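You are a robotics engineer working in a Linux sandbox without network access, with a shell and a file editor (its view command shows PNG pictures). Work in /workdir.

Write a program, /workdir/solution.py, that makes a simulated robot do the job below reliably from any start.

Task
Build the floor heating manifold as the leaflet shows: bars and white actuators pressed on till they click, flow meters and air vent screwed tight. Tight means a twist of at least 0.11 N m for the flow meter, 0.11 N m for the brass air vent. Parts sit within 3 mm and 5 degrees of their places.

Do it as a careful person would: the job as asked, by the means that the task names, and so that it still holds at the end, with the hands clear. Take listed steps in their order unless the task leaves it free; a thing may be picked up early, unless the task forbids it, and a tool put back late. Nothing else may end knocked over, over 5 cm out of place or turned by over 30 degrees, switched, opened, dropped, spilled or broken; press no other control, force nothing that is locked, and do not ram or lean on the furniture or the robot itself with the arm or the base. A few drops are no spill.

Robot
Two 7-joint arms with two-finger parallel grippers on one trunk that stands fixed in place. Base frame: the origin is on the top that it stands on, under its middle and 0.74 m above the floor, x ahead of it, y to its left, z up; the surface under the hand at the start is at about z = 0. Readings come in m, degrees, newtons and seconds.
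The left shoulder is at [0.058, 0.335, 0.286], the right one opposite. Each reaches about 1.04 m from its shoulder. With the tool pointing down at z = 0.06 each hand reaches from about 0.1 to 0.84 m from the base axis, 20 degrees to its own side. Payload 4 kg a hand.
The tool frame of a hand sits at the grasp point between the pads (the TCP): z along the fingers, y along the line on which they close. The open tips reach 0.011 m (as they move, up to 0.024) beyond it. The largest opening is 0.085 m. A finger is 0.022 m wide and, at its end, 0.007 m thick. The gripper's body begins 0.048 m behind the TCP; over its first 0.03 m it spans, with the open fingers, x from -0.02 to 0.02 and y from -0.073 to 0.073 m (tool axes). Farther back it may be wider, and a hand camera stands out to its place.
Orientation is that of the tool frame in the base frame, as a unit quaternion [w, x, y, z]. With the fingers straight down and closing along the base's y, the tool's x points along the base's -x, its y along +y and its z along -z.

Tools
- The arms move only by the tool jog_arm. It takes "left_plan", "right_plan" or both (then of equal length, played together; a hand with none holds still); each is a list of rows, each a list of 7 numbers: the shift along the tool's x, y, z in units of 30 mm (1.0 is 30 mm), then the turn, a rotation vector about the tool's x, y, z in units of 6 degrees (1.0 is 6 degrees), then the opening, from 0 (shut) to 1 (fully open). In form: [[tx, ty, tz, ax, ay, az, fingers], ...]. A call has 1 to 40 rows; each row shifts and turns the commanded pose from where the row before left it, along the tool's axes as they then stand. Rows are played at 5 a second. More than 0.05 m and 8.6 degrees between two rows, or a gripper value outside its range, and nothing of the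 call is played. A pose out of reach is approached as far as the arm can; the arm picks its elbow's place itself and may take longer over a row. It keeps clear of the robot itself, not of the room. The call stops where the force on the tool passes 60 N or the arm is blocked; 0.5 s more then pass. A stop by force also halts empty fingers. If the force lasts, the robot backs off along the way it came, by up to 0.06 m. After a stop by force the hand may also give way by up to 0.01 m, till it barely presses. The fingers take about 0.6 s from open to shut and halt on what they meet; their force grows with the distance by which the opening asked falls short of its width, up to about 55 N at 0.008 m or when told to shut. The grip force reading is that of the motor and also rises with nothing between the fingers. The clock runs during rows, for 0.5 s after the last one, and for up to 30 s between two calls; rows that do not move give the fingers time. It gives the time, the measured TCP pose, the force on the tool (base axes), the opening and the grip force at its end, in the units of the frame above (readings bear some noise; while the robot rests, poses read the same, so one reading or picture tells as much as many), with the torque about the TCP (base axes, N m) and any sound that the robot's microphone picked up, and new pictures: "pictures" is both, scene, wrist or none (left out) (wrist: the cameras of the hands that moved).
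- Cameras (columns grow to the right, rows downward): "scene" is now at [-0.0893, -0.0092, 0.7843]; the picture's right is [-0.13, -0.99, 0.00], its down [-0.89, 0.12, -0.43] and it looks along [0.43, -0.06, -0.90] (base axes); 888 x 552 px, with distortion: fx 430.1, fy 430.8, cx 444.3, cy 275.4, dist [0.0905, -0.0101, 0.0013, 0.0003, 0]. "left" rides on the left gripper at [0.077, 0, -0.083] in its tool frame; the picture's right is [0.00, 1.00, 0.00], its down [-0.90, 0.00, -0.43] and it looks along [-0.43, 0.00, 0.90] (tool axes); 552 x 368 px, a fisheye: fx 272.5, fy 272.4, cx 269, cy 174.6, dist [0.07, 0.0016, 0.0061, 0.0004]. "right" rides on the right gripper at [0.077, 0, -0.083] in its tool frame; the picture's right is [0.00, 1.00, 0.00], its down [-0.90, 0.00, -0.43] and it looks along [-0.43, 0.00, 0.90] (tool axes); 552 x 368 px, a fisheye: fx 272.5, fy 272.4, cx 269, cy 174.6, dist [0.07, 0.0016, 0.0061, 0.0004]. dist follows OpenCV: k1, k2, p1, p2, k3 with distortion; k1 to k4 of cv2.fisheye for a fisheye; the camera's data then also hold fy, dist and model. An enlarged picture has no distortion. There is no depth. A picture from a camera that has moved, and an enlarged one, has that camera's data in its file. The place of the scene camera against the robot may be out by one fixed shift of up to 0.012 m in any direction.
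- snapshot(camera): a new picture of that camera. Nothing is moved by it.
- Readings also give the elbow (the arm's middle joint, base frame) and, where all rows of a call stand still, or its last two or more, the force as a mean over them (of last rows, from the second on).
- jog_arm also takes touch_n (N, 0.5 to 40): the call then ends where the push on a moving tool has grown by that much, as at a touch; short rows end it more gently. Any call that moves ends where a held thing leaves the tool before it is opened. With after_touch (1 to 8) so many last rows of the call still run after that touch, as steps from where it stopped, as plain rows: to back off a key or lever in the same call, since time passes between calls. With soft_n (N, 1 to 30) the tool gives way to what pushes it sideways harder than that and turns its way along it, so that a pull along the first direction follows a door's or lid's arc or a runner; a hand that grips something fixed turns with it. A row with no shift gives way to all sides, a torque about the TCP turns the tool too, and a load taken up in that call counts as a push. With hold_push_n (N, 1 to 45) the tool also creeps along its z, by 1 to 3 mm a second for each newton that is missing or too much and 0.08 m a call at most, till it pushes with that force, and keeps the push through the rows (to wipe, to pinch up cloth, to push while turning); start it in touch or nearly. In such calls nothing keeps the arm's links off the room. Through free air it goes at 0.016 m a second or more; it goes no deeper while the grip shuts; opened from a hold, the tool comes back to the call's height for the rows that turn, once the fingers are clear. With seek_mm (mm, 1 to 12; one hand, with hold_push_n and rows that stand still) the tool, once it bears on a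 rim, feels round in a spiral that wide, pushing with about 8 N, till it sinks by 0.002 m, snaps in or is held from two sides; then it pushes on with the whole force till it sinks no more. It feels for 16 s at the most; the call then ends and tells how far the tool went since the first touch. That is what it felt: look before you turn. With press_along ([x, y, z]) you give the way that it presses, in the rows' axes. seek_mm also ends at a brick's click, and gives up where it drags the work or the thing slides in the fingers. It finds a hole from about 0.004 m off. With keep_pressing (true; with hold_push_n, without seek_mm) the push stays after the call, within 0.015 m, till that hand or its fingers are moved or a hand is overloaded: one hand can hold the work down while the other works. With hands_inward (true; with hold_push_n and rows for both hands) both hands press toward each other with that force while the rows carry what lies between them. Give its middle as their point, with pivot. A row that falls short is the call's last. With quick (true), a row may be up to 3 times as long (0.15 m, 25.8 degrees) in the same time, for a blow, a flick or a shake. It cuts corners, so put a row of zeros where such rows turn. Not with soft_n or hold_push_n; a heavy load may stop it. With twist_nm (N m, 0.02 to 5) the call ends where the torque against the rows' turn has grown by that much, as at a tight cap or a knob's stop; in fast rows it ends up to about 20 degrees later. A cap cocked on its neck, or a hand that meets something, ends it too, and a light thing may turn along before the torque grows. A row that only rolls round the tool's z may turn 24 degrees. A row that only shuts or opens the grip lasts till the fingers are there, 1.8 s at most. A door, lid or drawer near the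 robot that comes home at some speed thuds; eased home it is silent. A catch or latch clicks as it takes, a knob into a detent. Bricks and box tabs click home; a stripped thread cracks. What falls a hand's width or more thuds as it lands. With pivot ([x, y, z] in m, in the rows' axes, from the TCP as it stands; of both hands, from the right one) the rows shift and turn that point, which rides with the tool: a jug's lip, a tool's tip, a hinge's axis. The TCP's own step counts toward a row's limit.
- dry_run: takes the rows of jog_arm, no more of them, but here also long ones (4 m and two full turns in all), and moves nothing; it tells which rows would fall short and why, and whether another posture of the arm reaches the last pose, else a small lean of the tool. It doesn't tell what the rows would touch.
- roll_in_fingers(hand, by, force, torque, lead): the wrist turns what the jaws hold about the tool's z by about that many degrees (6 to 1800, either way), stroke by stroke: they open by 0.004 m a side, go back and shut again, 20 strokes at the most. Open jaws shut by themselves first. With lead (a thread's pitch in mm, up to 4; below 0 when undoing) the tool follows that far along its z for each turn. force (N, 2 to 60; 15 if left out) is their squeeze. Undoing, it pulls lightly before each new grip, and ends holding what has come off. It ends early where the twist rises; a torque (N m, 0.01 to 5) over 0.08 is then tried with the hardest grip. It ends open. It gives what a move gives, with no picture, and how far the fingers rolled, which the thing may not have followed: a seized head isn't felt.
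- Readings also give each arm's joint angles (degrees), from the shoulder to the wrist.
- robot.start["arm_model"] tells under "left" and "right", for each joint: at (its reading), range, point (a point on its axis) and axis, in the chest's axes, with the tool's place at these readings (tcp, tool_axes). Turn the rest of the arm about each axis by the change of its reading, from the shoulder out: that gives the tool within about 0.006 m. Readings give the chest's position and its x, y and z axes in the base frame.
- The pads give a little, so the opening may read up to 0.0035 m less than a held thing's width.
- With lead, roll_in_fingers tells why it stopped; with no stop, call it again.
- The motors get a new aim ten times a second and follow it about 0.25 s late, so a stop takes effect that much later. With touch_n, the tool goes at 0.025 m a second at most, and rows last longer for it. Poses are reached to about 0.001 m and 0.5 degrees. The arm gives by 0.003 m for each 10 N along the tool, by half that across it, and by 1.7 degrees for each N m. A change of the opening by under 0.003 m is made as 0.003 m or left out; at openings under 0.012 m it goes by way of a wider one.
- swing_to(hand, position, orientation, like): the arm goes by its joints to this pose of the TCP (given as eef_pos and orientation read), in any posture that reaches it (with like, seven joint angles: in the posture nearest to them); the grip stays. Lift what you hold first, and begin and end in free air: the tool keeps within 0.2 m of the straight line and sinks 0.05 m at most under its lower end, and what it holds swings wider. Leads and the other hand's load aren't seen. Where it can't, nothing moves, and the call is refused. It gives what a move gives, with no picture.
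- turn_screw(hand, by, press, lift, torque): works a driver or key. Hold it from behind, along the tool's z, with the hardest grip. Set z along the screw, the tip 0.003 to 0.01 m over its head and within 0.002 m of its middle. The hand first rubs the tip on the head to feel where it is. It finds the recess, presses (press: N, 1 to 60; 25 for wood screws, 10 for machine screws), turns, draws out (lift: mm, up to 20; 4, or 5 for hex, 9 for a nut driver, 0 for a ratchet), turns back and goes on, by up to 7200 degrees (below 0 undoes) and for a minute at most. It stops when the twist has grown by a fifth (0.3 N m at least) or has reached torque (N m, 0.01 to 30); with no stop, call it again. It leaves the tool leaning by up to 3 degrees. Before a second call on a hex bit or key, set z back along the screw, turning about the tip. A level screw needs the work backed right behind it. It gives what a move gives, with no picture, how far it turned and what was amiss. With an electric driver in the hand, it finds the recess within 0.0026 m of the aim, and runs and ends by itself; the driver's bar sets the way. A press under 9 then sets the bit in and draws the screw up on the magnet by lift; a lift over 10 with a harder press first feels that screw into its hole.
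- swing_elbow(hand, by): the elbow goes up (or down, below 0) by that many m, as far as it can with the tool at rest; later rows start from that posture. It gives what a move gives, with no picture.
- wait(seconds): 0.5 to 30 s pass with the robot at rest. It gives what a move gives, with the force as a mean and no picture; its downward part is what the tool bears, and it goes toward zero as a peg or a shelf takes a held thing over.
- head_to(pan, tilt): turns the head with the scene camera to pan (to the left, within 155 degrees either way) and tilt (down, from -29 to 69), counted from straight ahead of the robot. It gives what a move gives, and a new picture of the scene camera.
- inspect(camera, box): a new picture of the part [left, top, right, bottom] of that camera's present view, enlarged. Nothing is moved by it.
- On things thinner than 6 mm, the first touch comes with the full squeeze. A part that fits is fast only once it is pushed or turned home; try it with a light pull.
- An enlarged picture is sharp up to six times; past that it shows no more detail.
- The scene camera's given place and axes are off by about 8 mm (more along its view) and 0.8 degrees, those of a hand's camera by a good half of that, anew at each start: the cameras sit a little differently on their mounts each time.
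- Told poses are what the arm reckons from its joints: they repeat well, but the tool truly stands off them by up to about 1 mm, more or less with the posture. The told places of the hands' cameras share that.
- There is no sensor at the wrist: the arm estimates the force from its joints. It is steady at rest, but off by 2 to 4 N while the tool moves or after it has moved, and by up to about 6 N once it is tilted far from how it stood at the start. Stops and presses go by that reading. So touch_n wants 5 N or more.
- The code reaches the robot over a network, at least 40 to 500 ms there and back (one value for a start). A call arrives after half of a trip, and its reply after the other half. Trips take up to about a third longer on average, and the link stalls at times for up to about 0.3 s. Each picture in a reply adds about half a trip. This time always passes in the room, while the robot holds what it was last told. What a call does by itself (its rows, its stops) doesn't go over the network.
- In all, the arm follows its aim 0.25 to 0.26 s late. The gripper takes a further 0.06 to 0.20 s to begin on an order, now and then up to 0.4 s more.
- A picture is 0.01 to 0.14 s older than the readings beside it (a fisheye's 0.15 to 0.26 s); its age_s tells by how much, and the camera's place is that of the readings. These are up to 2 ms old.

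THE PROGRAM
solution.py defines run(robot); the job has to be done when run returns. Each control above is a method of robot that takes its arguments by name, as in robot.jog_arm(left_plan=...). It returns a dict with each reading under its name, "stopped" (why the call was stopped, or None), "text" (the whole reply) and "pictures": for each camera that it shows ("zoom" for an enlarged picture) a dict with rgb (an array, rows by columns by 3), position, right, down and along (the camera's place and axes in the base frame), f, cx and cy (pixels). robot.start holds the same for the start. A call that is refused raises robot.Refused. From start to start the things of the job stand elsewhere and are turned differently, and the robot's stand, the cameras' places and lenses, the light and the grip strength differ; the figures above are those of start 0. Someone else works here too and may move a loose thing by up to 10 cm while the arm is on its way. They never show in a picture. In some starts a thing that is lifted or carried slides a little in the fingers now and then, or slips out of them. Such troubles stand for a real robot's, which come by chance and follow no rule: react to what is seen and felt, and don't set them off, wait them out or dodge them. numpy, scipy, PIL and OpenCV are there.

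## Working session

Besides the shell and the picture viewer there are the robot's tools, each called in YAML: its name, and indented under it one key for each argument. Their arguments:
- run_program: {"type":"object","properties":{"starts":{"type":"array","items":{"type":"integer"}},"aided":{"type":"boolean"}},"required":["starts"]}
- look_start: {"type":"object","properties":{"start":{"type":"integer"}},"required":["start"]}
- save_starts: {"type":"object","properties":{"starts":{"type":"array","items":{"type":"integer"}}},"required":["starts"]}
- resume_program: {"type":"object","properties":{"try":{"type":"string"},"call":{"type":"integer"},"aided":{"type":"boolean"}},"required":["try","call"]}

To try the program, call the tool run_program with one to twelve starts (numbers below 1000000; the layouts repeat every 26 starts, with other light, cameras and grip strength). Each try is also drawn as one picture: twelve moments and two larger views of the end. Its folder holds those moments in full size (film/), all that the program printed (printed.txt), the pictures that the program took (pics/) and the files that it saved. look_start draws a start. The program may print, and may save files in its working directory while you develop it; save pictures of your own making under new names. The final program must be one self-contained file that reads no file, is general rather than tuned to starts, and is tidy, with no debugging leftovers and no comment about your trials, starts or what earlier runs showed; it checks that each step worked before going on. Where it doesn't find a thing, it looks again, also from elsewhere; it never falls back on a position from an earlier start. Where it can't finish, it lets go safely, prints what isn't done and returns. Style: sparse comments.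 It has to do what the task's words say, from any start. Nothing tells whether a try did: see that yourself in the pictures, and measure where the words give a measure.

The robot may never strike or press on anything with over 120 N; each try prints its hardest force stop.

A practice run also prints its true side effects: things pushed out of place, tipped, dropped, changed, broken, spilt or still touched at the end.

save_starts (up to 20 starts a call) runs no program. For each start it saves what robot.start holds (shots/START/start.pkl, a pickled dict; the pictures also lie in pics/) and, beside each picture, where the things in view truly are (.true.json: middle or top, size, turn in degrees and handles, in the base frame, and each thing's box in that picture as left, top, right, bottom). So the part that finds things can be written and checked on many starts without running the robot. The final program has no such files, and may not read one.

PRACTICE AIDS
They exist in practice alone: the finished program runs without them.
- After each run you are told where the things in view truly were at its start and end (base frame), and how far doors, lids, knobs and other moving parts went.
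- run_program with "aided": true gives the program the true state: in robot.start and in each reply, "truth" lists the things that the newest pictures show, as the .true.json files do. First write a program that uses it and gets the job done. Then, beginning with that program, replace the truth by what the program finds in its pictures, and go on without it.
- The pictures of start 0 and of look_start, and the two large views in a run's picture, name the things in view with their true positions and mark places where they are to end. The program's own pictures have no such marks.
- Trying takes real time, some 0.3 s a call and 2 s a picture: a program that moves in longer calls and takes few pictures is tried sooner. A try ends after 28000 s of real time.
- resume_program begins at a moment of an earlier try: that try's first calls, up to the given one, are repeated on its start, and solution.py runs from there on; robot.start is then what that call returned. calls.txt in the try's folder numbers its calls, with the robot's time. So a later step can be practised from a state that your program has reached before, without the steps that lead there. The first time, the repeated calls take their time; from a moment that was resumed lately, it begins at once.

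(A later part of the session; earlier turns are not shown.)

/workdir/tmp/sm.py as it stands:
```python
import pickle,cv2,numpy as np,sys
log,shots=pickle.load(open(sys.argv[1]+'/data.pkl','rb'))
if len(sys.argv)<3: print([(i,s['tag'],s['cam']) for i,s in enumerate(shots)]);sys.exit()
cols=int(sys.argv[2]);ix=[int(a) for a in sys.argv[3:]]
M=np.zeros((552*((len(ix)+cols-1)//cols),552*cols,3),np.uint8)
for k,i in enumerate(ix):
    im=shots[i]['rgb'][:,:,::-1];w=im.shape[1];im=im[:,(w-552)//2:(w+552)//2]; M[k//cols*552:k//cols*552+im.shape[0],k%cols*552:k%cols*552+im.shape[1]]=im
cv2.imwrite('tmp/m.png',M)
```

```bash
cd /workdir; grep -E "seek|roll|truth|stopped|fingers.* 5[0-9]\.[0-9] " runs/009_start0/printed.txt | sed -E 's/\[ *-?[0-9]+ +-?[0-9]+ +-?[0-9]+ +-?[0-9]+ +-?[0-9]+ +-?[0-9]+ +-?[0-9]+\]//' | head -46| cut -c1-400; python3 tmp/sm.py runs/009_start0
```

```text
   truth [([0.341, -0.071, 0.088], -90.0, 0)] [ 0.3418 -0.0607  0.059 ]
6 138.1 right go [342.1 -60.4  60. ] err [ 0.3  0.3 -4. ] [ 0.2 -0.1 -0. ]  F [4.1, 1.8, -4.0] M [-0.18, 0.74, 0.39] w 0.0301 54.8 stopped in row 8 (right hand): the force on the tool changed by as much as was asked
7 155.1 right seek [342.  -60.3  59.5] err [ 0.4  0.2 -0.5] [0.  0.2 0.6]  F [1.5, 1.3, 5.7] M [0.19, 0.02, 1.3] w 0.0301 54.5  the right tool went since the first touch: [-0.0001, 0.0001, -0.0004]
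   truth [([0.342, -0.071, 0.053], -90.0, 0)] [ 0.3418 -0.0607  0.059 ]
16 175.2 left fingers [171.7  -3.7  29.1] err [ 0.2 -1.6  3. ] [ 0.6 -0.1  0.2]  F [0.0, 0.1, 5.3] M [0.31, 0.1, 0.0] w 0.0248 55.0 
25 193.3 right fingers [330.  -36.2 235.3] err [ 0.2 -0.1 -0.1] [-0.   0.5  0.1]  F [0.8, 1.4, 0.0] M [-0.16, 0.18, 0.44] w 0.016 55.2 
   truth [([0.33, -0.022, 0.22], 84.0, 44)] [ 0.33   -0.0198  0.2198]
   truth [([0.342, -0.026, 0.114], -95.0, 1)] [ 0.3419 -0.0267  0.094 ]
35 210.2 right go [341.9 -25.9 123.7] err [ 0.8  0.  -9.7] [0.1 0.2 0.1]  F [2.1, 0.4, 1.2] M [-0.06, 0.36, 0.26] w 0.016 55.0 stopped in row 5 (right hand): the force on the tool changed by as much as was asked
   truth [([0.342, -0.025, 0.103], -94.0, 0)] [ 0.3419 -0.0267  0.094 ]
37 219.3 right seek [340.9 -25.1 124.2] err [ 1.6 -1.  -7.2] [-0.5 -0.2 -0. ]  F [5.1, -2.2, 3.5] M [0.22, 0.89, 0.17] w 0.016 54.5 stopped in row 3 (right hand): it sank and bears again, or is held from two sides the right tool went since the first touch: [-0.0012, 0.001, 0.0004]
   truth [([0.341, -0.024, 0.103], -94.0, 1)] [ 0.3419 -0.0267  0.094 ]
39 270.1 right roll [341.1 -25.5 120.3] err [ 1.2 -0.8 -3.3] [   0.9   -1.4 -179.4]  F [1.1, 1.4, 1.4] M [-0.42, 0.22, 0.07] w 0.0239 0.1  fingers rolled: 720.0 strokes: 5
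   truth [([0.342, -0.025, 0.099], -96.0, 0)] [ 0.3419 -0.0267  0.094 ]
41 324.6 right roll [341.8 -25.4 118.6] err [ 1.3 -0.1 -1.6] [ -1.    0.4 114.9]  F [-1.0, -1.1, 0.0] M [0.07, -0.02, 0.12] w 0.0245 0.1 the twist at the wrist rose to the torque asked for fingers rolled: 530.0 strokes: 5
   truth [([0.342, -0.025, 0.096], 89.0, 0)] [ 0.3419 -0.0267  0.094 ]
   truth [([0.342, -0.025, 0.096], 89.0, 0)] [ 0.3419 -0.0267  0.094 ]
51 347.9 left fingers [230.1 159.2  26.8] err [ 0.3 -0.6  0.1] [ 0.1 -0.4 -0. ]  F [0.4, -2.5, -1.2] M [0.28, -0.08, 0.04] w 0.0288 54.6 
61 373.1 right fingers [330.  -36.8 236.8] err [ 0.  -0.5 -0.4] [0.1 0.1 0. ]  F [1.1, -2.1, 1.0] M [-0.19, 0.18, 0.13] w 0.0308 54.8 
   truth [([0.33, -0.02, 0.219], 89.0, 45)] [ 0.33   -0.0198  0.2198]
   truth [([0.341, -0.176, 0.111], -91.0, 0)] [ 0.3414 -0.1767  0.094 ]
71 390.9 right go [ 341.8 -177.5  125.8] err [ -0.8   0.5 -10.8] [ 0.3 -0.  -0.2]  F [0.1, 2.6, 1.3] M [-0.42, 0.31, 0.24] w 0.0308 54.4 stopped in row 5 (right hand): the force on the tool changed by as much as was asked
   truth [([0.342, -0.177, 0.101], -90.0, 0)] [ 0.3414 -0.1767  0.094 ]
73 408.2 right seek [ 342.  -179.6  124.6] err [-2.9  0.7 -6.6] [ 0.   1.1 -0. ]  F [1.8, 5.3, 5.9] M [-0.23, 0.45, 0.06] w 0.0308 54.6  the right tool went since the first touch: [0.0001, -0.0019, -0.0009]
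   truth [([0.342, -0.178, 0.1], -90.0, 1)] [ 0.3414 -0.1767  0.094 ]
75 460.7 right roll [ 341.6 -178.3  121.8] err [-1.6  0.3 -3.8] [  -1.5   -1.  -179.4]  F [1.7, 0.9, 0.0] M [-0.11, 0.34, 0.21] w 0.0452 0.2  fingers rolled: 720.0 strokes: 5
   truth [([0.342, -0.177, 0.098], -92.0, 0)] [ 0.3414 -0.1767  0.094 ]
77 519.5 right roll [ 341.6 -177.6  119.2] err [-0.9  0.3 -1.2] [  0.5   1.4 111.1]  F [1.7, 0.0, 1.1] M [-0.06, 0.26, 0.03] w 0.0452 0.0 the twist at the wrist rose to the torque asked for fingers rolled: 519.0 strokes: 6
   truth [([0.342, -0.177, 0.095], 95.0, 0)] [ 0.3414 -0.1767  0.094 ]
   truth [([0.342, -0.177, 0.095], 95.0, 0)] [ 0.3414 -0.1767  0.094 ]
87 534.3 right fingers [ 333.  -430.4   32.5] err [-0.3 -0.2 -0.2] [0. 0. 0.]  F [0.3, 1.8, 1.6] M [-0.23, 0.19, 0.24] w 0.04 54.4 
96 553.5 left fingers [329.9  36.7 236.1] err [ 0.5 -0.2 -0.1] [ 0.1  0.  -0.1]  F [-0.9, 0.2, 2.1] M [0.03, 0.07, -0.01] w 0.04 54.7 
   truth [([0.33, 0.02, 0.218], -90.0, 45)] [0.33   0.0198 0.2198]
   truth [([0.248, -0.075, 0.111], 90.0, 1)] [ 0.248  -0.0749  0.094 ]
106 570.8 left go [248.  -75.1 117.8] err [ 0.2 -0.  -2.8] [-0.1 -0.1  0.1]  F [-2.4, -1.8, 1.4] M [0.4, -0.28, 0.06] w 0.04 54.4 stopped in row 5 (left hand): the force on the tool changed by as much as was asked
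   truth [([0.248, -0.076, 0.094], 90.0, 1)] [ 0.248  -0.0749  0.094 ]
108 579.3 left seek [248.  -73.7 116. ] err [-1.2  0.   2. ] [-0.6  2.5  0.5]  F [-0.9, -1.4, 1.0] M [0.33, -0.04, 0.04] w 0.04 54.7 stopped in row 3 (left hand): it sank and bears again, or is held from two sides the left tool went since the first touch: [-0.0001, 0.0014, -0.0016] heard: snap
   truth [([0.248, -0.075, 0.092], 89.0, 0)] [ 0.248  -0.0749  0.094 ]
   truth [([0.248, -0.075, 0.092], 89.0, 0)] [ 0.248  -0.0749  0.094 ]
[(0, 'red', 'scene'), (1, 'red', 'scene'), (2, 'heldA', 'left'), (3, 'preB', 'right'), (4, 'meter', 'scene'), (5, 'heldB', 'right'), (6, 'byA', 'left'), (7, 'meter', 'scene'), (8, 'meter', 'scene'), (9, 'meter', 'scene'), (10, 'meter', 'scene'), (11, 'meter', 'scene'), (12, 'meter', 'scene'), (13, 'heldA', 'left'), (14, 'preB', 'right'), (15, 'vent', 'scene'), (16, 'heldB', 'right'), (17, 'byA', 'left'), (18, 'vent', 'scene'), (19, 'vent', 'scene'), (20, 'vent', 'scene'), (21, 'vent', 'scene'), (22, 'vent', 'scene'), (23, 'vent', 'scene'), (24, 'heldA', 'right'), (25, 'preB', 'left'), (26, 'actu', 'scene'), (27, 'heldB', 'left'), (28, 'byA', 'right'), (29, 'actu', 'scene'), (30, 'actu', 'scene'), (31, 'actu', 'scene'), (32, 'actu', 'scene')]
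```

```bash
cd /workdir; ls; ls dev tmp runs; wc -l dev/*.py
```

```text
dev
pics
runs
shots
solution.py
start0
tmp
dev:
base0.py
dims.py
dims2.py
dims3.py
dims4.py
exp1.py
exp2.py
explore.py
kin_check.py
p1_geom.py
p2_arm.py
tri.py

runs:
003_start10
004_start0
005_start0
006_start0
007_start0
008_start0
009_start0

tmp:
a.png
b.png
cal005.pkl
cal005b.pkl
m.png
m2.png
mont.py
pr.sh
sm.py
   79 dev/base0.py
   97 dev/dims.py
   19 dev/dims2.py
   35 dev/dims3.py
   37 dev/dims4.py
   44 dev/exp1.py
   48 dev/exp2.py
   87 dev/explore.py
   16 dev/kin_check.py
  152 dev/p1_geom.py
   88 dev/p2_arm.py
   21 dev/tri.py
  723 total
```

```bash
cd /workdir; cat dev/p1_geom.py dev/p2_arm.py
```

```text
import cv2
import numpy as np
from scipy.spatial.transform import Rotation

MM = 0.001
EX, EY, EZ = np.eye(3)


def unit(v):
    v = np.asarray(v, float)
    return v / np.maximum(np.linalg.norm(v, axis=-1, keepdims=True), 1e-12)


def rotation(vector):
    return cv2.Rodrigues(np.asarray(vector, float))[0]


def turn(axis, degrees):
    return rotation(unit(axis) * np.radians(degrees))


def pose(p=(0, 0, 0), R=None):
    T = np.eye(4)
    T[:3, 3] = p
    if R is not None:
        T[:3, :3] = R
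    return T


def turned(axis, degrees):
    return pose(R=turn(axis, degrees))


def inverse(T):
    return pose(-T[:3, :3].T @ T[:3, 3], T[:3, :3].T)


def apply(T, X):
    return np.asarray(X, float) @ T[:3, :3].T + T[:3, 3]


def twist(v):
    return pose(v[:3], rotation(v[3:6]))


def rotvec(R):
    return Rotation.from_matrix(R[:3, :3]).as_rotvec()


def angle(a, b):
    return float(np.degrees(np.arccos(np.clip(unit(a) @ unit(b), -1, 1))))


def frame(z, y):
    z = unit(z)
    x = unit(np.cross(y, z))
    return np.column_stack([x, np.cross(z, x), z])


def gap(A, B):
    return np.linalg.norm(A[:3, 3] - B[:3, 3]), np.degrees(np.linalg.norm(rotvec(A[:3, :3].T @ B[:3, :3])))


# ---------------------------------------------------------------- shapes

NONE, RED, BLUE, BRASS, WHITE, STEEL, GREY, WOOD, BLACK, GLASS, HOLE, HIDDEN = range(12)
AXES = {'x': frame(EX, EY), 'y': frame(EY, EZ), 'z': np.eye(3)}


class Box:
    def __init__(self, colour, x, y, z):
        lo, hi = np.sort(np.array([x, y, z], float) * MM).T
        self.colour, self.T, self.half = colour, pose((lo + hi) / 2), (hi - lo) / 2

    def hit(self, o, d):
        d = np.where(np.abs(d) < 1e-12, 1e-12, d)
        a, b = (-self.half - o) / d, (self.half - o) / d
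        near, far = np.minimum(a, b).max(1), np.maximum(a, b).min(1)
        return np.where((near < far) & (near > 0), near, np.inf)

    def edges(self, eye, step):
        points, tangents = [], []
        for k in range(3):
            n = max(1, int(round(2 * self.half[k] / step + 0.01)))
            for a in (-1, 1):
                for b in (-1, 1):
                    P = np.empty((n, 3))
                    P[:, k], P[:, k - 1], P[:, k - 2] = (np.arange(n) + 0.5) / n * 2 - 1, a, b
                    points.append(P * self.half)
                    tangents.append(np.tile(np.eye(3)[k], (n, 1)))
        return np.vstack(points), np.vstack(tangents)


class Round:
    def __init__(self, colour, radius, span, at=(0, 0, 0), axis='z'):
        self.colour, self.T = colour, pose(np.array(at) * MM, AXES[axis])
        self.r0, self.r1 = np.broadcast_to(radius, 2) * MM
        self.z0, self.z1 = np.array(span) * MM
        self.slope = (self.r1 - self.r0) / (self.z1 - self.z0)

    def hit(self, o, d):
        k = self.slope
        r = self.r0 + k * (o[2] - self.z0)
        a = d[:, 0] ** 2 + d[:, 1] ** 2 - (k * d[:, 2]) ** 2
        a = np.where(np.abs(a) < 1e-12, 1e-12, a)
        b = o[0] * d[:, 0] + o[1] * d[:, 1] - k * r * d[:, 2]
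        disc = b * b - a * (o[0] ** 2 + o[1] ** 2 - r * r)
        t = (-b - np.sqrt(np.maximum(disc, 0))) / a
        z = o[2] + t * d[:, 2]
        best = np.where((disc > 0) & (t > 0) & (z >= self.z0) & (z <= self.z1), t, np.inf)
        for z, r in ((self.z0, self.r0), (self.z1, self.r1)):
            t = (z - o[2]) / np.where(np.abs(d[:, 2]) < 1e-12, 1e-12, d[:, 2])
            inside = (o[0] + t * d[:, 0]) ** 2 + (o[1] + t * d[:, 1]) ** 2 < r * r
            best = np.where(inside & (t > 0), np.minimum(t, best), best)
        return best

    def edges(self, eye, step):
        points, tangents = [], []
        for z, r in ((self.z0, self.r0), (self.z1, self.r1)):
            a = np.linspace(0, 2 * np.pi, max(8, int(2 * np.pi * r / step)), endpoint=False)
            points.append(np.column_stack([r * np.cos(a), r * np.sin(a), np.full(len(a), z)]))
            tangents.append(np.column_stack([-np.sin(a), np.cos(a), 0 * a]))
        c = (self.r0 + self.slope * (eye[2] - self.z0)) / max(np.hypot(eye[0], eye[1]), 1e-9)
        n = max(1, int(round((self.z1 - self.z0) / step + 0.01)))
        u = (np.arange(n)[:, None] + 0.5) / n
        for side in (-1, 1):
            a = np.arctan2(eye[1], eye[0]) + side * np.arccos(np.clip(c, -1, 1))
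            p, q = (np.array([r * np.cos(a), r * np.sin(a), z]) for z, r in ((self.z0, self.r0), (self.z1, self.r1)))
            points.append(p + u * (q - p))
            tangents.append(np.tile(unit(q - p), (n, 1)))
        return np.vstack(points), np.vstack(tangents)


def cast(bodies, eye, rays):
    """Distance and colour of what each ray meets first; bodies are (solids, pose) pairs."""
    depth, colour = np.full(len(rays), np.inf), np.zeros(len(rays), int)
    for solids, T in bodies:
        for solid in solids:
            S = T @ solid.T
            t = solid.hit((eye - S[:3, 3]) @ S[:3, :3], rays @ S[:3, :3])
            nearer = t < depth
            depth[nearer], colour[nearer] = t[nearer], solid.colour
    return depth, colour


def outline(solids, eye, step):
    points, tangents = [], []
    for solid in solids:
        P, D = solid.edges(apply(inverse(solid.T), eye), step)
        points.append(apply(solid.T, P))
        tangents.append(D @ solid.T[:3, :3].T)
    return np.vstack(points), np.vstack(tangents)


# ---------------------------------------------------------------- kinematics

def about(axis, radians):
    K = np.cross(np.eye(3), axis)
    s, c = np.sin(radians)[:, None, None], np.cos(radians)[:, None, None]
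    return np.eye(3) + s * K + (1 - c) * (K @ K)


def zyz(R, branch):
    b = branch * np.arccos(np.clip(R[:, 2, 2], -1, 1))
    a = np.arctan2(branch * R[:, 1, 2], branch * R[:, 0, 2])
    rest = (about(EZ, a) @ about(EY, b)).transpose(0, 2, 1) @ R
    return np.column_stack([a, b, np.arctan2(rest[:, 1, 0], rest[:, 0, 0])])


class Arm:
    """Forward and inverse kinematics of one arm; joint angles in degrees, any number of postures at once."""

    def __init__(self, model, chest):
        self.lo, self.hi = np.array(model['range'], float).T
        self.points, self.axes = apply(chest, model['point']), unit(model['axis']) @ chest[:3, :3].T
        axes = np.array(model['tool_axes'], float)
        self.tool = chest @ pose(model['tcp'], frame(axes[2], axes[1]))
        points, axes, tool = self.chain(-np.array([model['at']], float))
        self.points, self.axes, self.tool = points[0], axes[0], tool[0]
        self.signs = np.sign(self.axes[:, 1] + self.axes[:, 2])
        self.shoulder = np.array([*self.points[0, :2], self.points[1, 2]])
        heights = [*self.points[[1, 3, 5], 2], self.tool[2, 3]]
        self.upper, self.fore, self.hand = np.diff(heights)

    def chain(self, Q):
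        Q = np.radians(Q)
        R, t = np.tile(np.eye(3), (len(Q), 1, 1)), np.zeros((len(Q), 3))
        points, axes = [], []
        for i in range(7):
            points.append(R @ self.points[i] + t)
            axes.append(R @ self.axes[i])
            R = R @ about(self.axes[i], Q[:, i])
            t = points[-1] - R @ self.points[i]
        T = np.tile(np.eye(4), (len(Q), 1, 1))
        T[:, :3, :3], T[:, :3, 3] = R, t
        return np.stack(points, 1), np.stack(axes, 1), T @ self.tool

    def fk(self, q):
        return self.chain(np.array([q], float))[2][0]

    def track(self, Q, goals, rounds=5):
        """Least joint motion from Q to the goal poses, and whether each got there."""
        goals = np.broadcast_to(goals, (len(Q), 4, 4))
        for _ in range(rounds + 1):
            points, axes, T = self.chain(Q)
            spin = Rotation.from_matrix(goals[:, :3, :3] @ T[:, :3, :3].transpose(0, 2, 1)).as_rotvec()
            error = np.hstack([goals[:, :3, 3] - T[:, :3, 3], 0.3 * spin])
            J = np.concatenate([np.cross(axes, T[:, None, :3, 3] - points), 0.3 * axes], 2)
            step = J @ np.linalg.solve(J.transpose(0, 2, 1) @ J + 1e-5 * np.eye(6), error[..., None])
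            Q = Q + np.clip(np.degrees(step[..., 0]), -15, 15)
        return Q, np.linalg.norm(error, axis=1) < 3e-4

    def room(self, Q):
        return np.minimum(Q - self.lo, self.hi - Q).min(-1)

    def postures(self, goals, swivels=(0, 12, -12, 25, -25, 42, -42, 60, -60)):
        """Postures that reach the goal poses: the index of the goal, the joint angles and a measure of strain."""
        goals = np.array(goals).reshape(-1, 4, 4)
        index, swivel, shoulder, wrist = (a.ravel() for a in np.meshgrid(
            np.arange(len(goals)), np.radians(swivels), (1, -1), (1, -1), indexing='ij'))
        reach = goals[index, :3, 3] - self.hand * goals[index, :3, 2] - self.shoulder
        d, u = np.linalg.norm(reach, axis=1), unit(reach)
        side = unit(np.cross(EZ, u))
        up = np.cos(swivel)[:, None] * np.cross(u, side) + np.sin(swivel)[:, None] * side
        lift = np.arccos(np.clip((self.upper ** 2 + d * d - self.fore ** 2) / (2 * self.upper * d), -1, 1))
        bend = np.arccos(np.clip((d * d - self.upper ** 2 - self.fore ** 2) / (2 * self.upper * self.fore), -1, 1))
        z, y = np.cos(lift)[:, None] * u + np.sin(lift)[:, None] * up, np.cross(up, u)
        upper = np.stack([np.cross(y, z), y, z], 2)
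        hand = (upper @ about(EY, bend)).transpose(0, 2, 1) @ goals[index, :3, :3] @ self.tool[:3, :3].T
        Q = np.degrees(np.column_stack([zyz(upper, shoulder), bend, zyz(hand, wrist)])) * self.signs
        keep = (bend > 0.2) & (self.room(Q) > -4) & (np.abs(Q[:, [0, 2]]) < 150).all(1)
        if not keep.any():
            return index[keep], Q[keep], swivel[keep]
        index, swivel = index[keep], swivel[keep]
        Q, reached = self.track(Q[keep], goals[index])
        strain = (np.degrees(swivel) / 45) ** 2 + (Q[:, 2] / 90) ** 2 + (Q[:, 4] / 130) ** 2 + 0.5 * (Q[:, 5] < 0)
        strain += (np.maximum(0, 1 - np.minimum(Q - self.lo, self.hi - Q) / 20) ** 2).sum(1)
        strain += np.maximum(0, 1 - np.abs(Q[:, 5]) / 20)
        keep = reached & (self.room(Q) > 2.5)
        return index[keep], Q[keep], strain[keep]
```

```bash
cd /workdir; cat dev/explore.py dev/exp1.py dev/exp2.py
```

```text
import pickle
DOWN = np.diag([-1., 1, -1])
def down(x, y, z, yaw=0, pitch=0):
    return pose([x, y, z], turn(EZ, yaw) @ DOWN @ turn(EY, pitch))
def project(p, X):
    X = np.atleast_2d(X) - p['position']
    c = np.stack([X @ p['right'], X @ p['down'], X @ p['along']], -1)
    x = c[:, :2] / c[:, 2:]
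    r2 = (x ** 2).sum(1, keepdims=True)
    m = p.get('model')
    if m == 'fisheye':
        t = np.arctan2(np.linalg.norm(c[:, :2], axis=1, keepdims=True), c[:, 2:]); k = p['dist']
        x = c[:, :2] / (np.linalg.norm(c[:, :2], axis=1, keepdims=True) + 1e-12) * t * (1 + k[0] * t**2 + k[1] * t**4 + k[2] * t**6 + k[3] * t**8)
    elif m == 'radial':
        k1, k2, p1, p2, k3 = p['dist']; a, b = x[:, :1], x[:, 1:]
        x = x * (1 + k1 * r2 + k2 * r2**2 + k3 * r2**3) + np.hstack([2 * p1 * a * b + p2 * (r2 + 2 * a * a), p1 * (r2 + 2 * b * b) + 2 * p2 * a * b])
    return x * [p['f'], p.get('fy', p['f'])] + [p['cx'], p['cy']]
def aim(P, dist, yaw, pitch=0, off=12):
    R = down(0, 0, 0, yaw, pitch)[:3, :3]
    d = R @ [-np.sin(np.radians(off)), 0, np.cos(np.radians(off))]
    return pose(np.array(P) - d * dist - R @ [0.077, 0, -0.083], R)
class Bot:
    def __init__(s, robot):
        s.r = robot; s.last = dict(robot.start); s.log = []; s.shots = []
        s.grip = {h: min(1., s.last[h + '_grip_width'] / .085) * (s.last[h + '_gripper_force'] < 10) for h in ('left', 'right')}
        st = pickle.load(open('/workdir/shots/0/start.pkl', 'rb'))
        s.st = st
        s.arm = {h: Arm(st['arm_model'][h], pose(st['chest position'])) for h in s.grip}
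    def T(s, h):
        q = s.last[h + '_orientation']
        return pose(s.last[h + '_eef_pos'], Rotation.from_quat([q[1], q[2], q[3], q[0]]).as_matrix())
    def q(s, h): return np.array(s.last[h + '_joint angles'])
    def call(s, name, **k):
        r = getattr(s.r, name)(**k)
        if 'left_eef_pos' in r or 'right_eef_pos' in r: s.last = {**s.last, **r}
        s.log.append((name, k, {a: b for a, b in r.items() if a != 'pictures'}))
        return r
    def report(s, h, what, B, r):
        E = inverse(B) @ s.T(h)
        extra = [l for l in r['text'].split('\n') if not l.startswith(('left_', 'right_', 'chest', 'head pan', 'time_s'))]
        extra = [l for l in extra if 'joints allow' not in l and not l.startswith('stopped')]
        print(f"{len(s.log)} {s.last['time_s']:.1f} {h} {what}", (s.T(h)[:3, 3] * 1000).round(1), 'err', (E[:3, 3] * 1000).round(1), np.degrees(rotvec(E)).round(1), s.q(h).round().astype(int), 'F', s.last[h + '_wrist_force'], 'M', s.last[h + '_ft_torque'], 'w', s.last[h + '_grip_width'], s.last[h + '_gripper_force'], (r['stopped'] or '')[:150].split('; the comm')[0], *extra)
    def rows(s, A, B, g, step=0.04, turn=8.):
        rv = rotvec(A[:3, :3].T @ B[:3, :3]); d = B[:3, 3] - A[:3, 3]
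        n = int(max(1, np.ceil(np.linalg.norm(d) / step), np.ceil(np.degrees(np.linalg.norm(rv)) / turn)))
        return [[*map(float, (A[:3, :3] @ rotation(rv * i / n)).T @ d / n / 0.03), *map(float, np.degrees(rv) / n / 6), g] for i in range(n)]
    def go(s, h, B, step=0.03, turn=8., **k):
        rows = s.rows(s.T(h), B, s.grip[h], step, turn)
        for i in range(0, len(rows), 40):
            r = s.call('jog_arm', **{h + '_plan': rows[i:i + 40]}, **k)
        s.report(h, 'go', B, r); return r
    def swing(s, h, B, near=0.3):
        i, Q, c = s.arm[h].postures(B)
        if not len(Q): print('unreachable', h, B[:3, 3]); return None
        q = Q[np.argmin(c + near * (((Q - s.q(h)) / 90) ** 2).sum(1))]
        r = s.joints(h, q)
        s.report(h, f'swing dq {np.abs(s.q(h) - q).max():.1f}', B, r); return r
    def joints(s, h, q, depth=0):
        B = s.arm[h].fk(q); x = Rotation.from_matrix(B[:3, :3]).as_quat()
        try: return s.call('swing_to', hand=h, position=B[:3, 3].tolist(), orientation=[x[3], *x[:3].tolist()], like=q.tolist())
        except s.r.Refused as e:
            print('refused', e, s.q(h), q.round())
            if depth > 2: raise
            s.joints(h, (s.q(h) + q) / 2, depth + 1); return s.joints(h, q, depth + 1)
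    def fingers(s, h, w, n=1):
        s.grip[h] = float(np.clip(w / 0.085, 0, 1)); B = s.T(h)
        r = s.call('jog_arm', **{h + '_plan': [[0, 0, 0, 0, 0, 0, s.grip[h]]] * n}); s.report(h, 'fingers', B, r); return r
    def shot(s, cam, box=None, tag=''):
        r = s.call('inspect', camera=cam, box=box) if box else s.call('snapshot', camera=cam)
        p = dict(r['pictures']['zoom' if box else cam])
        p.update(cam=cam, tag=tag, tools={h: s.T(h) for h in s.grip}, truth=r.get('truth'), widths={h: s.last[h + '_grip_width'] for h in s.grip})
        s.shots.append(p); return p
    def zoom(s, cam, P, rad, tag=''):
        p = dict(s.st['pictures'][cam]); P = np.array(P, float)
        if cam != 'scene':
            T = s.T(cam); R = T[:3, :3]
            p.update(position=T[:3, 3] + R @ [0.077, 0, -0.083], right=R[:, 1], down=R @ [-0.903, 0, -0.429], along=R @ [-0.429, 0, 0.903])
        d = P - p['position']; u = unit(np.cross(d, p['down'])); v = unit(np.cross(d, u))
        q = project(p, [P + rad * u, P - rad * u, P + rad * v, P - rad * v]); H, W = p['rgb'].shape[:2]
        box = [int(max(0, q[:, 0].min())), int(max(0, q[:, 1].min())), int(min(W, q[:, 0].max())), int(min(H, q[:, 1].max()))]
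        if box[2] - box[0] < 10 or box[3] - box[1] < 10: print('out of view'); return None
        z = s.shot(cam, box, tag); z['box'] = box; z['P'] = P
        return z
    def save(s):
        pickle.dump((s.log, s.shots), open('data.pkl', 'wb'))
np.set_printoptions(suppress=True, linewidth=200)
BOARD={'left':pose([.295,-.075,0],turn(EZ,-.1)),'right':pose([.2947,-.077,0],turn(EZ,-.2))}
def up(T,z): return pose([0,0,z])@T
def home(b,h): b.swing(h,down(0.33,0.3 if h=='left' else -0.36,0.28,180))
def do_bar(b,A,B,T,row):
    s=1 if A=='left' else -1
    side=np.sign(T[2,1])
    # giver: z into the side that faces up, x along the bar away from the taker
    Rh=frame([0,-s,1],np.array([0,s,1])*side)
    H=pose([.33,0,.17],Rh)
    best=None
    for e in (1,-1):
        GA=pose([.025*e,side*.012,0],frame([0,-side,0],np.cross([0,-side,0],[e,0,0])))
        GB=pose([-.016*e,0,.008],frame(-EZ,np.cross(-EZ,[-e,0,0])))
        c=0
        for h,G in ((A,T@GA),(A,H@GA),(B,H@GB)):
            k=b.arm[h].postures(G)[2]; c+=k.min() if len(k) else 99
        if best is None or c<best[0]: best=(c,GA,GB)
    c,GA,GB=best;print('cost',c)
    b.fingers(A,0.05)
    b.swing(A,up(T@GA,.12)); b.go(A,T@GA@pose([0,0,-.04])); b.go(A,T@GA,step=.01,touch_n=15)
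    b.fingers(A,0); b.go(A,up(b.T(A),.12),step=.015)
    b.zoom(A,b.T(A)[:3,3],.07,'heldA')
    b.swing(A,H@GA); b.fingers(B,0.055)
    b.swing(B,H@GB@pose([0,0,-.1])); b.zoom(B,H[:3,3],.12,'preB'); print(b.shots[-1]['truth'][:2], H[:3,3])
    b.go(B,H@GB@pose([0,0,-.04]));b.go(B,H@GB,step=.01,touch_n=15)
    b.fingers(B,0); b.zoom('scene',H[:3,3],.12,'both'); b.fingers(A,0.05); b.go(A,b.T(A)@pose([0,0,-.08]),step=.02)
    home(b,A)
    G=BOARD[B]@pose([row,0,.047],turn(EZ,-90))@GB
    b.swing(B,up(G,.09)); b.go(B,up(G,.035)); b.zoom('scene',G[:3,3],.1,'above'); print(b.shots[-1]['truth'][:2],(G@inverse(GB))[:3,3])
    b.go(B,up(G,-.003),step=.005,touch_n=8)
    r=b.call('jog_arm',**{B+'_plan':[[0,0,0,0,0,0,0]]*3},hold_push_n=45,seek_mm=4);b.report(B,'seek',G,r)
    b.zoom('scene',G[:3,3],.1,'in'); print(b.shots[-1]['truth'][:2])
    b.fingers(B,0.05); b.go(B,up(G,.12))
    b.zoom('scene',G[:3,3],.1,'in'); print(b.shots[-1]['truth'][:2])
def run(robot):
    b=Bot(robot)
    try:
        home(b,'left');home(b,'right')
        do_bar(b,'right','left',pose([.31475,-.2907,.0175],turn(EZ,-175)@turn(EX,80)),-.047)
        home(b,'left')
        do_bar(b,'left','right',pose([.4135,.2878,.0175],turn(EZ,-116)@turn(EX,80)),.047)
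        home(b,'right')
    finally:
        b.save()
BOARD={'left':pose([.295,-.075,0],turn(EZ,-.1)),'right':pose([.2947,-.0765,0],turn(EZ,-.2))}
def up(T,z): return pose([0,0,z])@T
def home(b,h): b.swing(h,down(0.33,0.3 if h=='left' else -0.36,0.28,180))
def tell(b,name,P,rad=.05):
    b.zoom('scene',P,rad,name); print('   truth',[(t['centre'],t['yaw'],t['tilt']) for t in b.shots[-1]['truth'] if name in t['name'] and np.linalg.norm(np.array(t['centre'])-P)<.08],np.round(P,4))
def small(b,name,A,B,T,za,ra,zb,d,goal,screw):
    s=1 if A=='left' else -1
    # part frame: z to its top, y up when lying
    H=pose([.33,0,.2],frame([0,-s,1],[0,s,1]))
    GA=pose([0,.024-ra,za],frame(-EY,np.cross(-EY,-EZ)))
    GB=min((pose([0,0,zb+.024],frame(-EZ,e*EX)) for e in (1,-1)),key=lambda G:b.arm[B].postures(H@G)[2].min())
    b.fingers(A,d+.02)
    b.swing(A,up(T@GA,.12)); b.go(A,T@GA@pose([0,0,-.04])); b.go(A,T@GA,step=.01,touch_n=15)
    b.fingers(A,0); b.go(A,up(b.T(A),.15),step=.015)
    b.zoom(A,b.T(A)[:3,3],.05,'heldA')
    b.swing(A,H@GA); b.fingers(B,d+.015)
    b.swing(B,H@GB@pose([0,0,-.08])); b.zoom(B,apply(H,[0,0,.03]),.05,'preB')
    b.go(B,H@GB@pose([0,0,-.03]));b.go(B,H@GB,step=.01,touch_n=15)
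    b.fingers(B,0); tell(b,name,apply(H,[0,0,.028]),.07); b.fingers(A,d+.02); b.go(A,b.T(A)@pose([0,0,-.08]),step=.02)
    b.zoom(B,apply(H,[0,0,.03]),.05,'heldB'); b.zoom(A,apply(H,[0,0,.03]),.05,'byA')
    home(b,A)
    G=BOARD[B]@pose(goal,frame(-EZ,np.cross(-EZ,EY*(-1 if B=='left' else 1))))@pose([0,0,-zb-.024])
    b.swing(B,up(G,.08)); b.go(B,up(G,.018)); tell(b,name,apply(G,[0,0,zb+.024-.028]))
    b.go(B,up(G,-.003),step=.005,touch_n=6); tell(b,name,apply(G,[0,0,zb+.024-.028]))
    r=b.call('jog_arm',**{B+'_plan':[[0,0,0,0,0,0,0]]*3},hold_push_n=10 if screw else 45,seek_mm=3);b.report(B,'seek',G,r); tell(b,name,apply(G,[0,0,zb+.024-.028]))
    if screw:
        for k in range(4):
            r=b.call('roll_in_fingers',hand=B,by=720,torque=0.16,lead=1.5,force=25);b.report(B,'roll',G,r); tell(b,name,apply(G,[0,0,zb+.024-.028]))
            if 'twist' in r['text'] or 'tight' in r['text']: break
    b.fingers(B,d+.012); b.go(B,up(b.T(B),.08)); tell(b,name,apply(G,[0,0,zb+.024-.028]))
    home(b,B)
def run(robot):
    b=Bot(robot)
    try:
        B='right';GB=inverse(pose([.33,0,.17],frame([0,-1,1],[0,1,1])))@b.T(B);print(GB.round(3))
        e=-np.sign(GB[0,3]);GB=pose([-.016*e,0,.008],frame(-EZ,np.cross(-EZ,[-e,0,0])))
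        G=BOARD[B]@pose([.047,0,.051],turn(EZ,-90))@GB
        b.go(B,up(b.T(B),.06))
        b.swing(B,up(G,.09)); b.go(B,up(G,.035)); tell(b,'red',G[:3,3])
        b.go(B,up(G,-.003),step=.005,touch_n=8)
        r=b.call('jog_arm',**{B+'_plan':[[0,0,0,0,0,0,0]]*3},hold_push_n=45,seek_mm=4);b.report(B,'seek',G,r)
        b.fingers(B,0.05); b.go(B,up(G,.12)); tell(b,'red',G[:3,3],.12); home(b,B)
        def lying(c,yaw,tilt,L): return pose(c,frame(turn(EZ,yaw)@turn(EY,tilt)@EZ,EZ))@pose([0,0,-L/2])
        small(b,'meter','left','right',lying([.168,-.018,.012],-105,97.5,.058),.012,.010,.027,.025,[.047,.05,.066],True)
        small(b,'vent','left','right',lying([.245,.156,.015],-13,88,.055),.013,.012,.028,.031,[.047,-.1,.066],True)
        small(b,'actu','right','left',lying([.321,-.432,.02],185,90,.052),.014,.012,.028,.04,[-.047,0,.066],False)
    finally:
        b.save()
```

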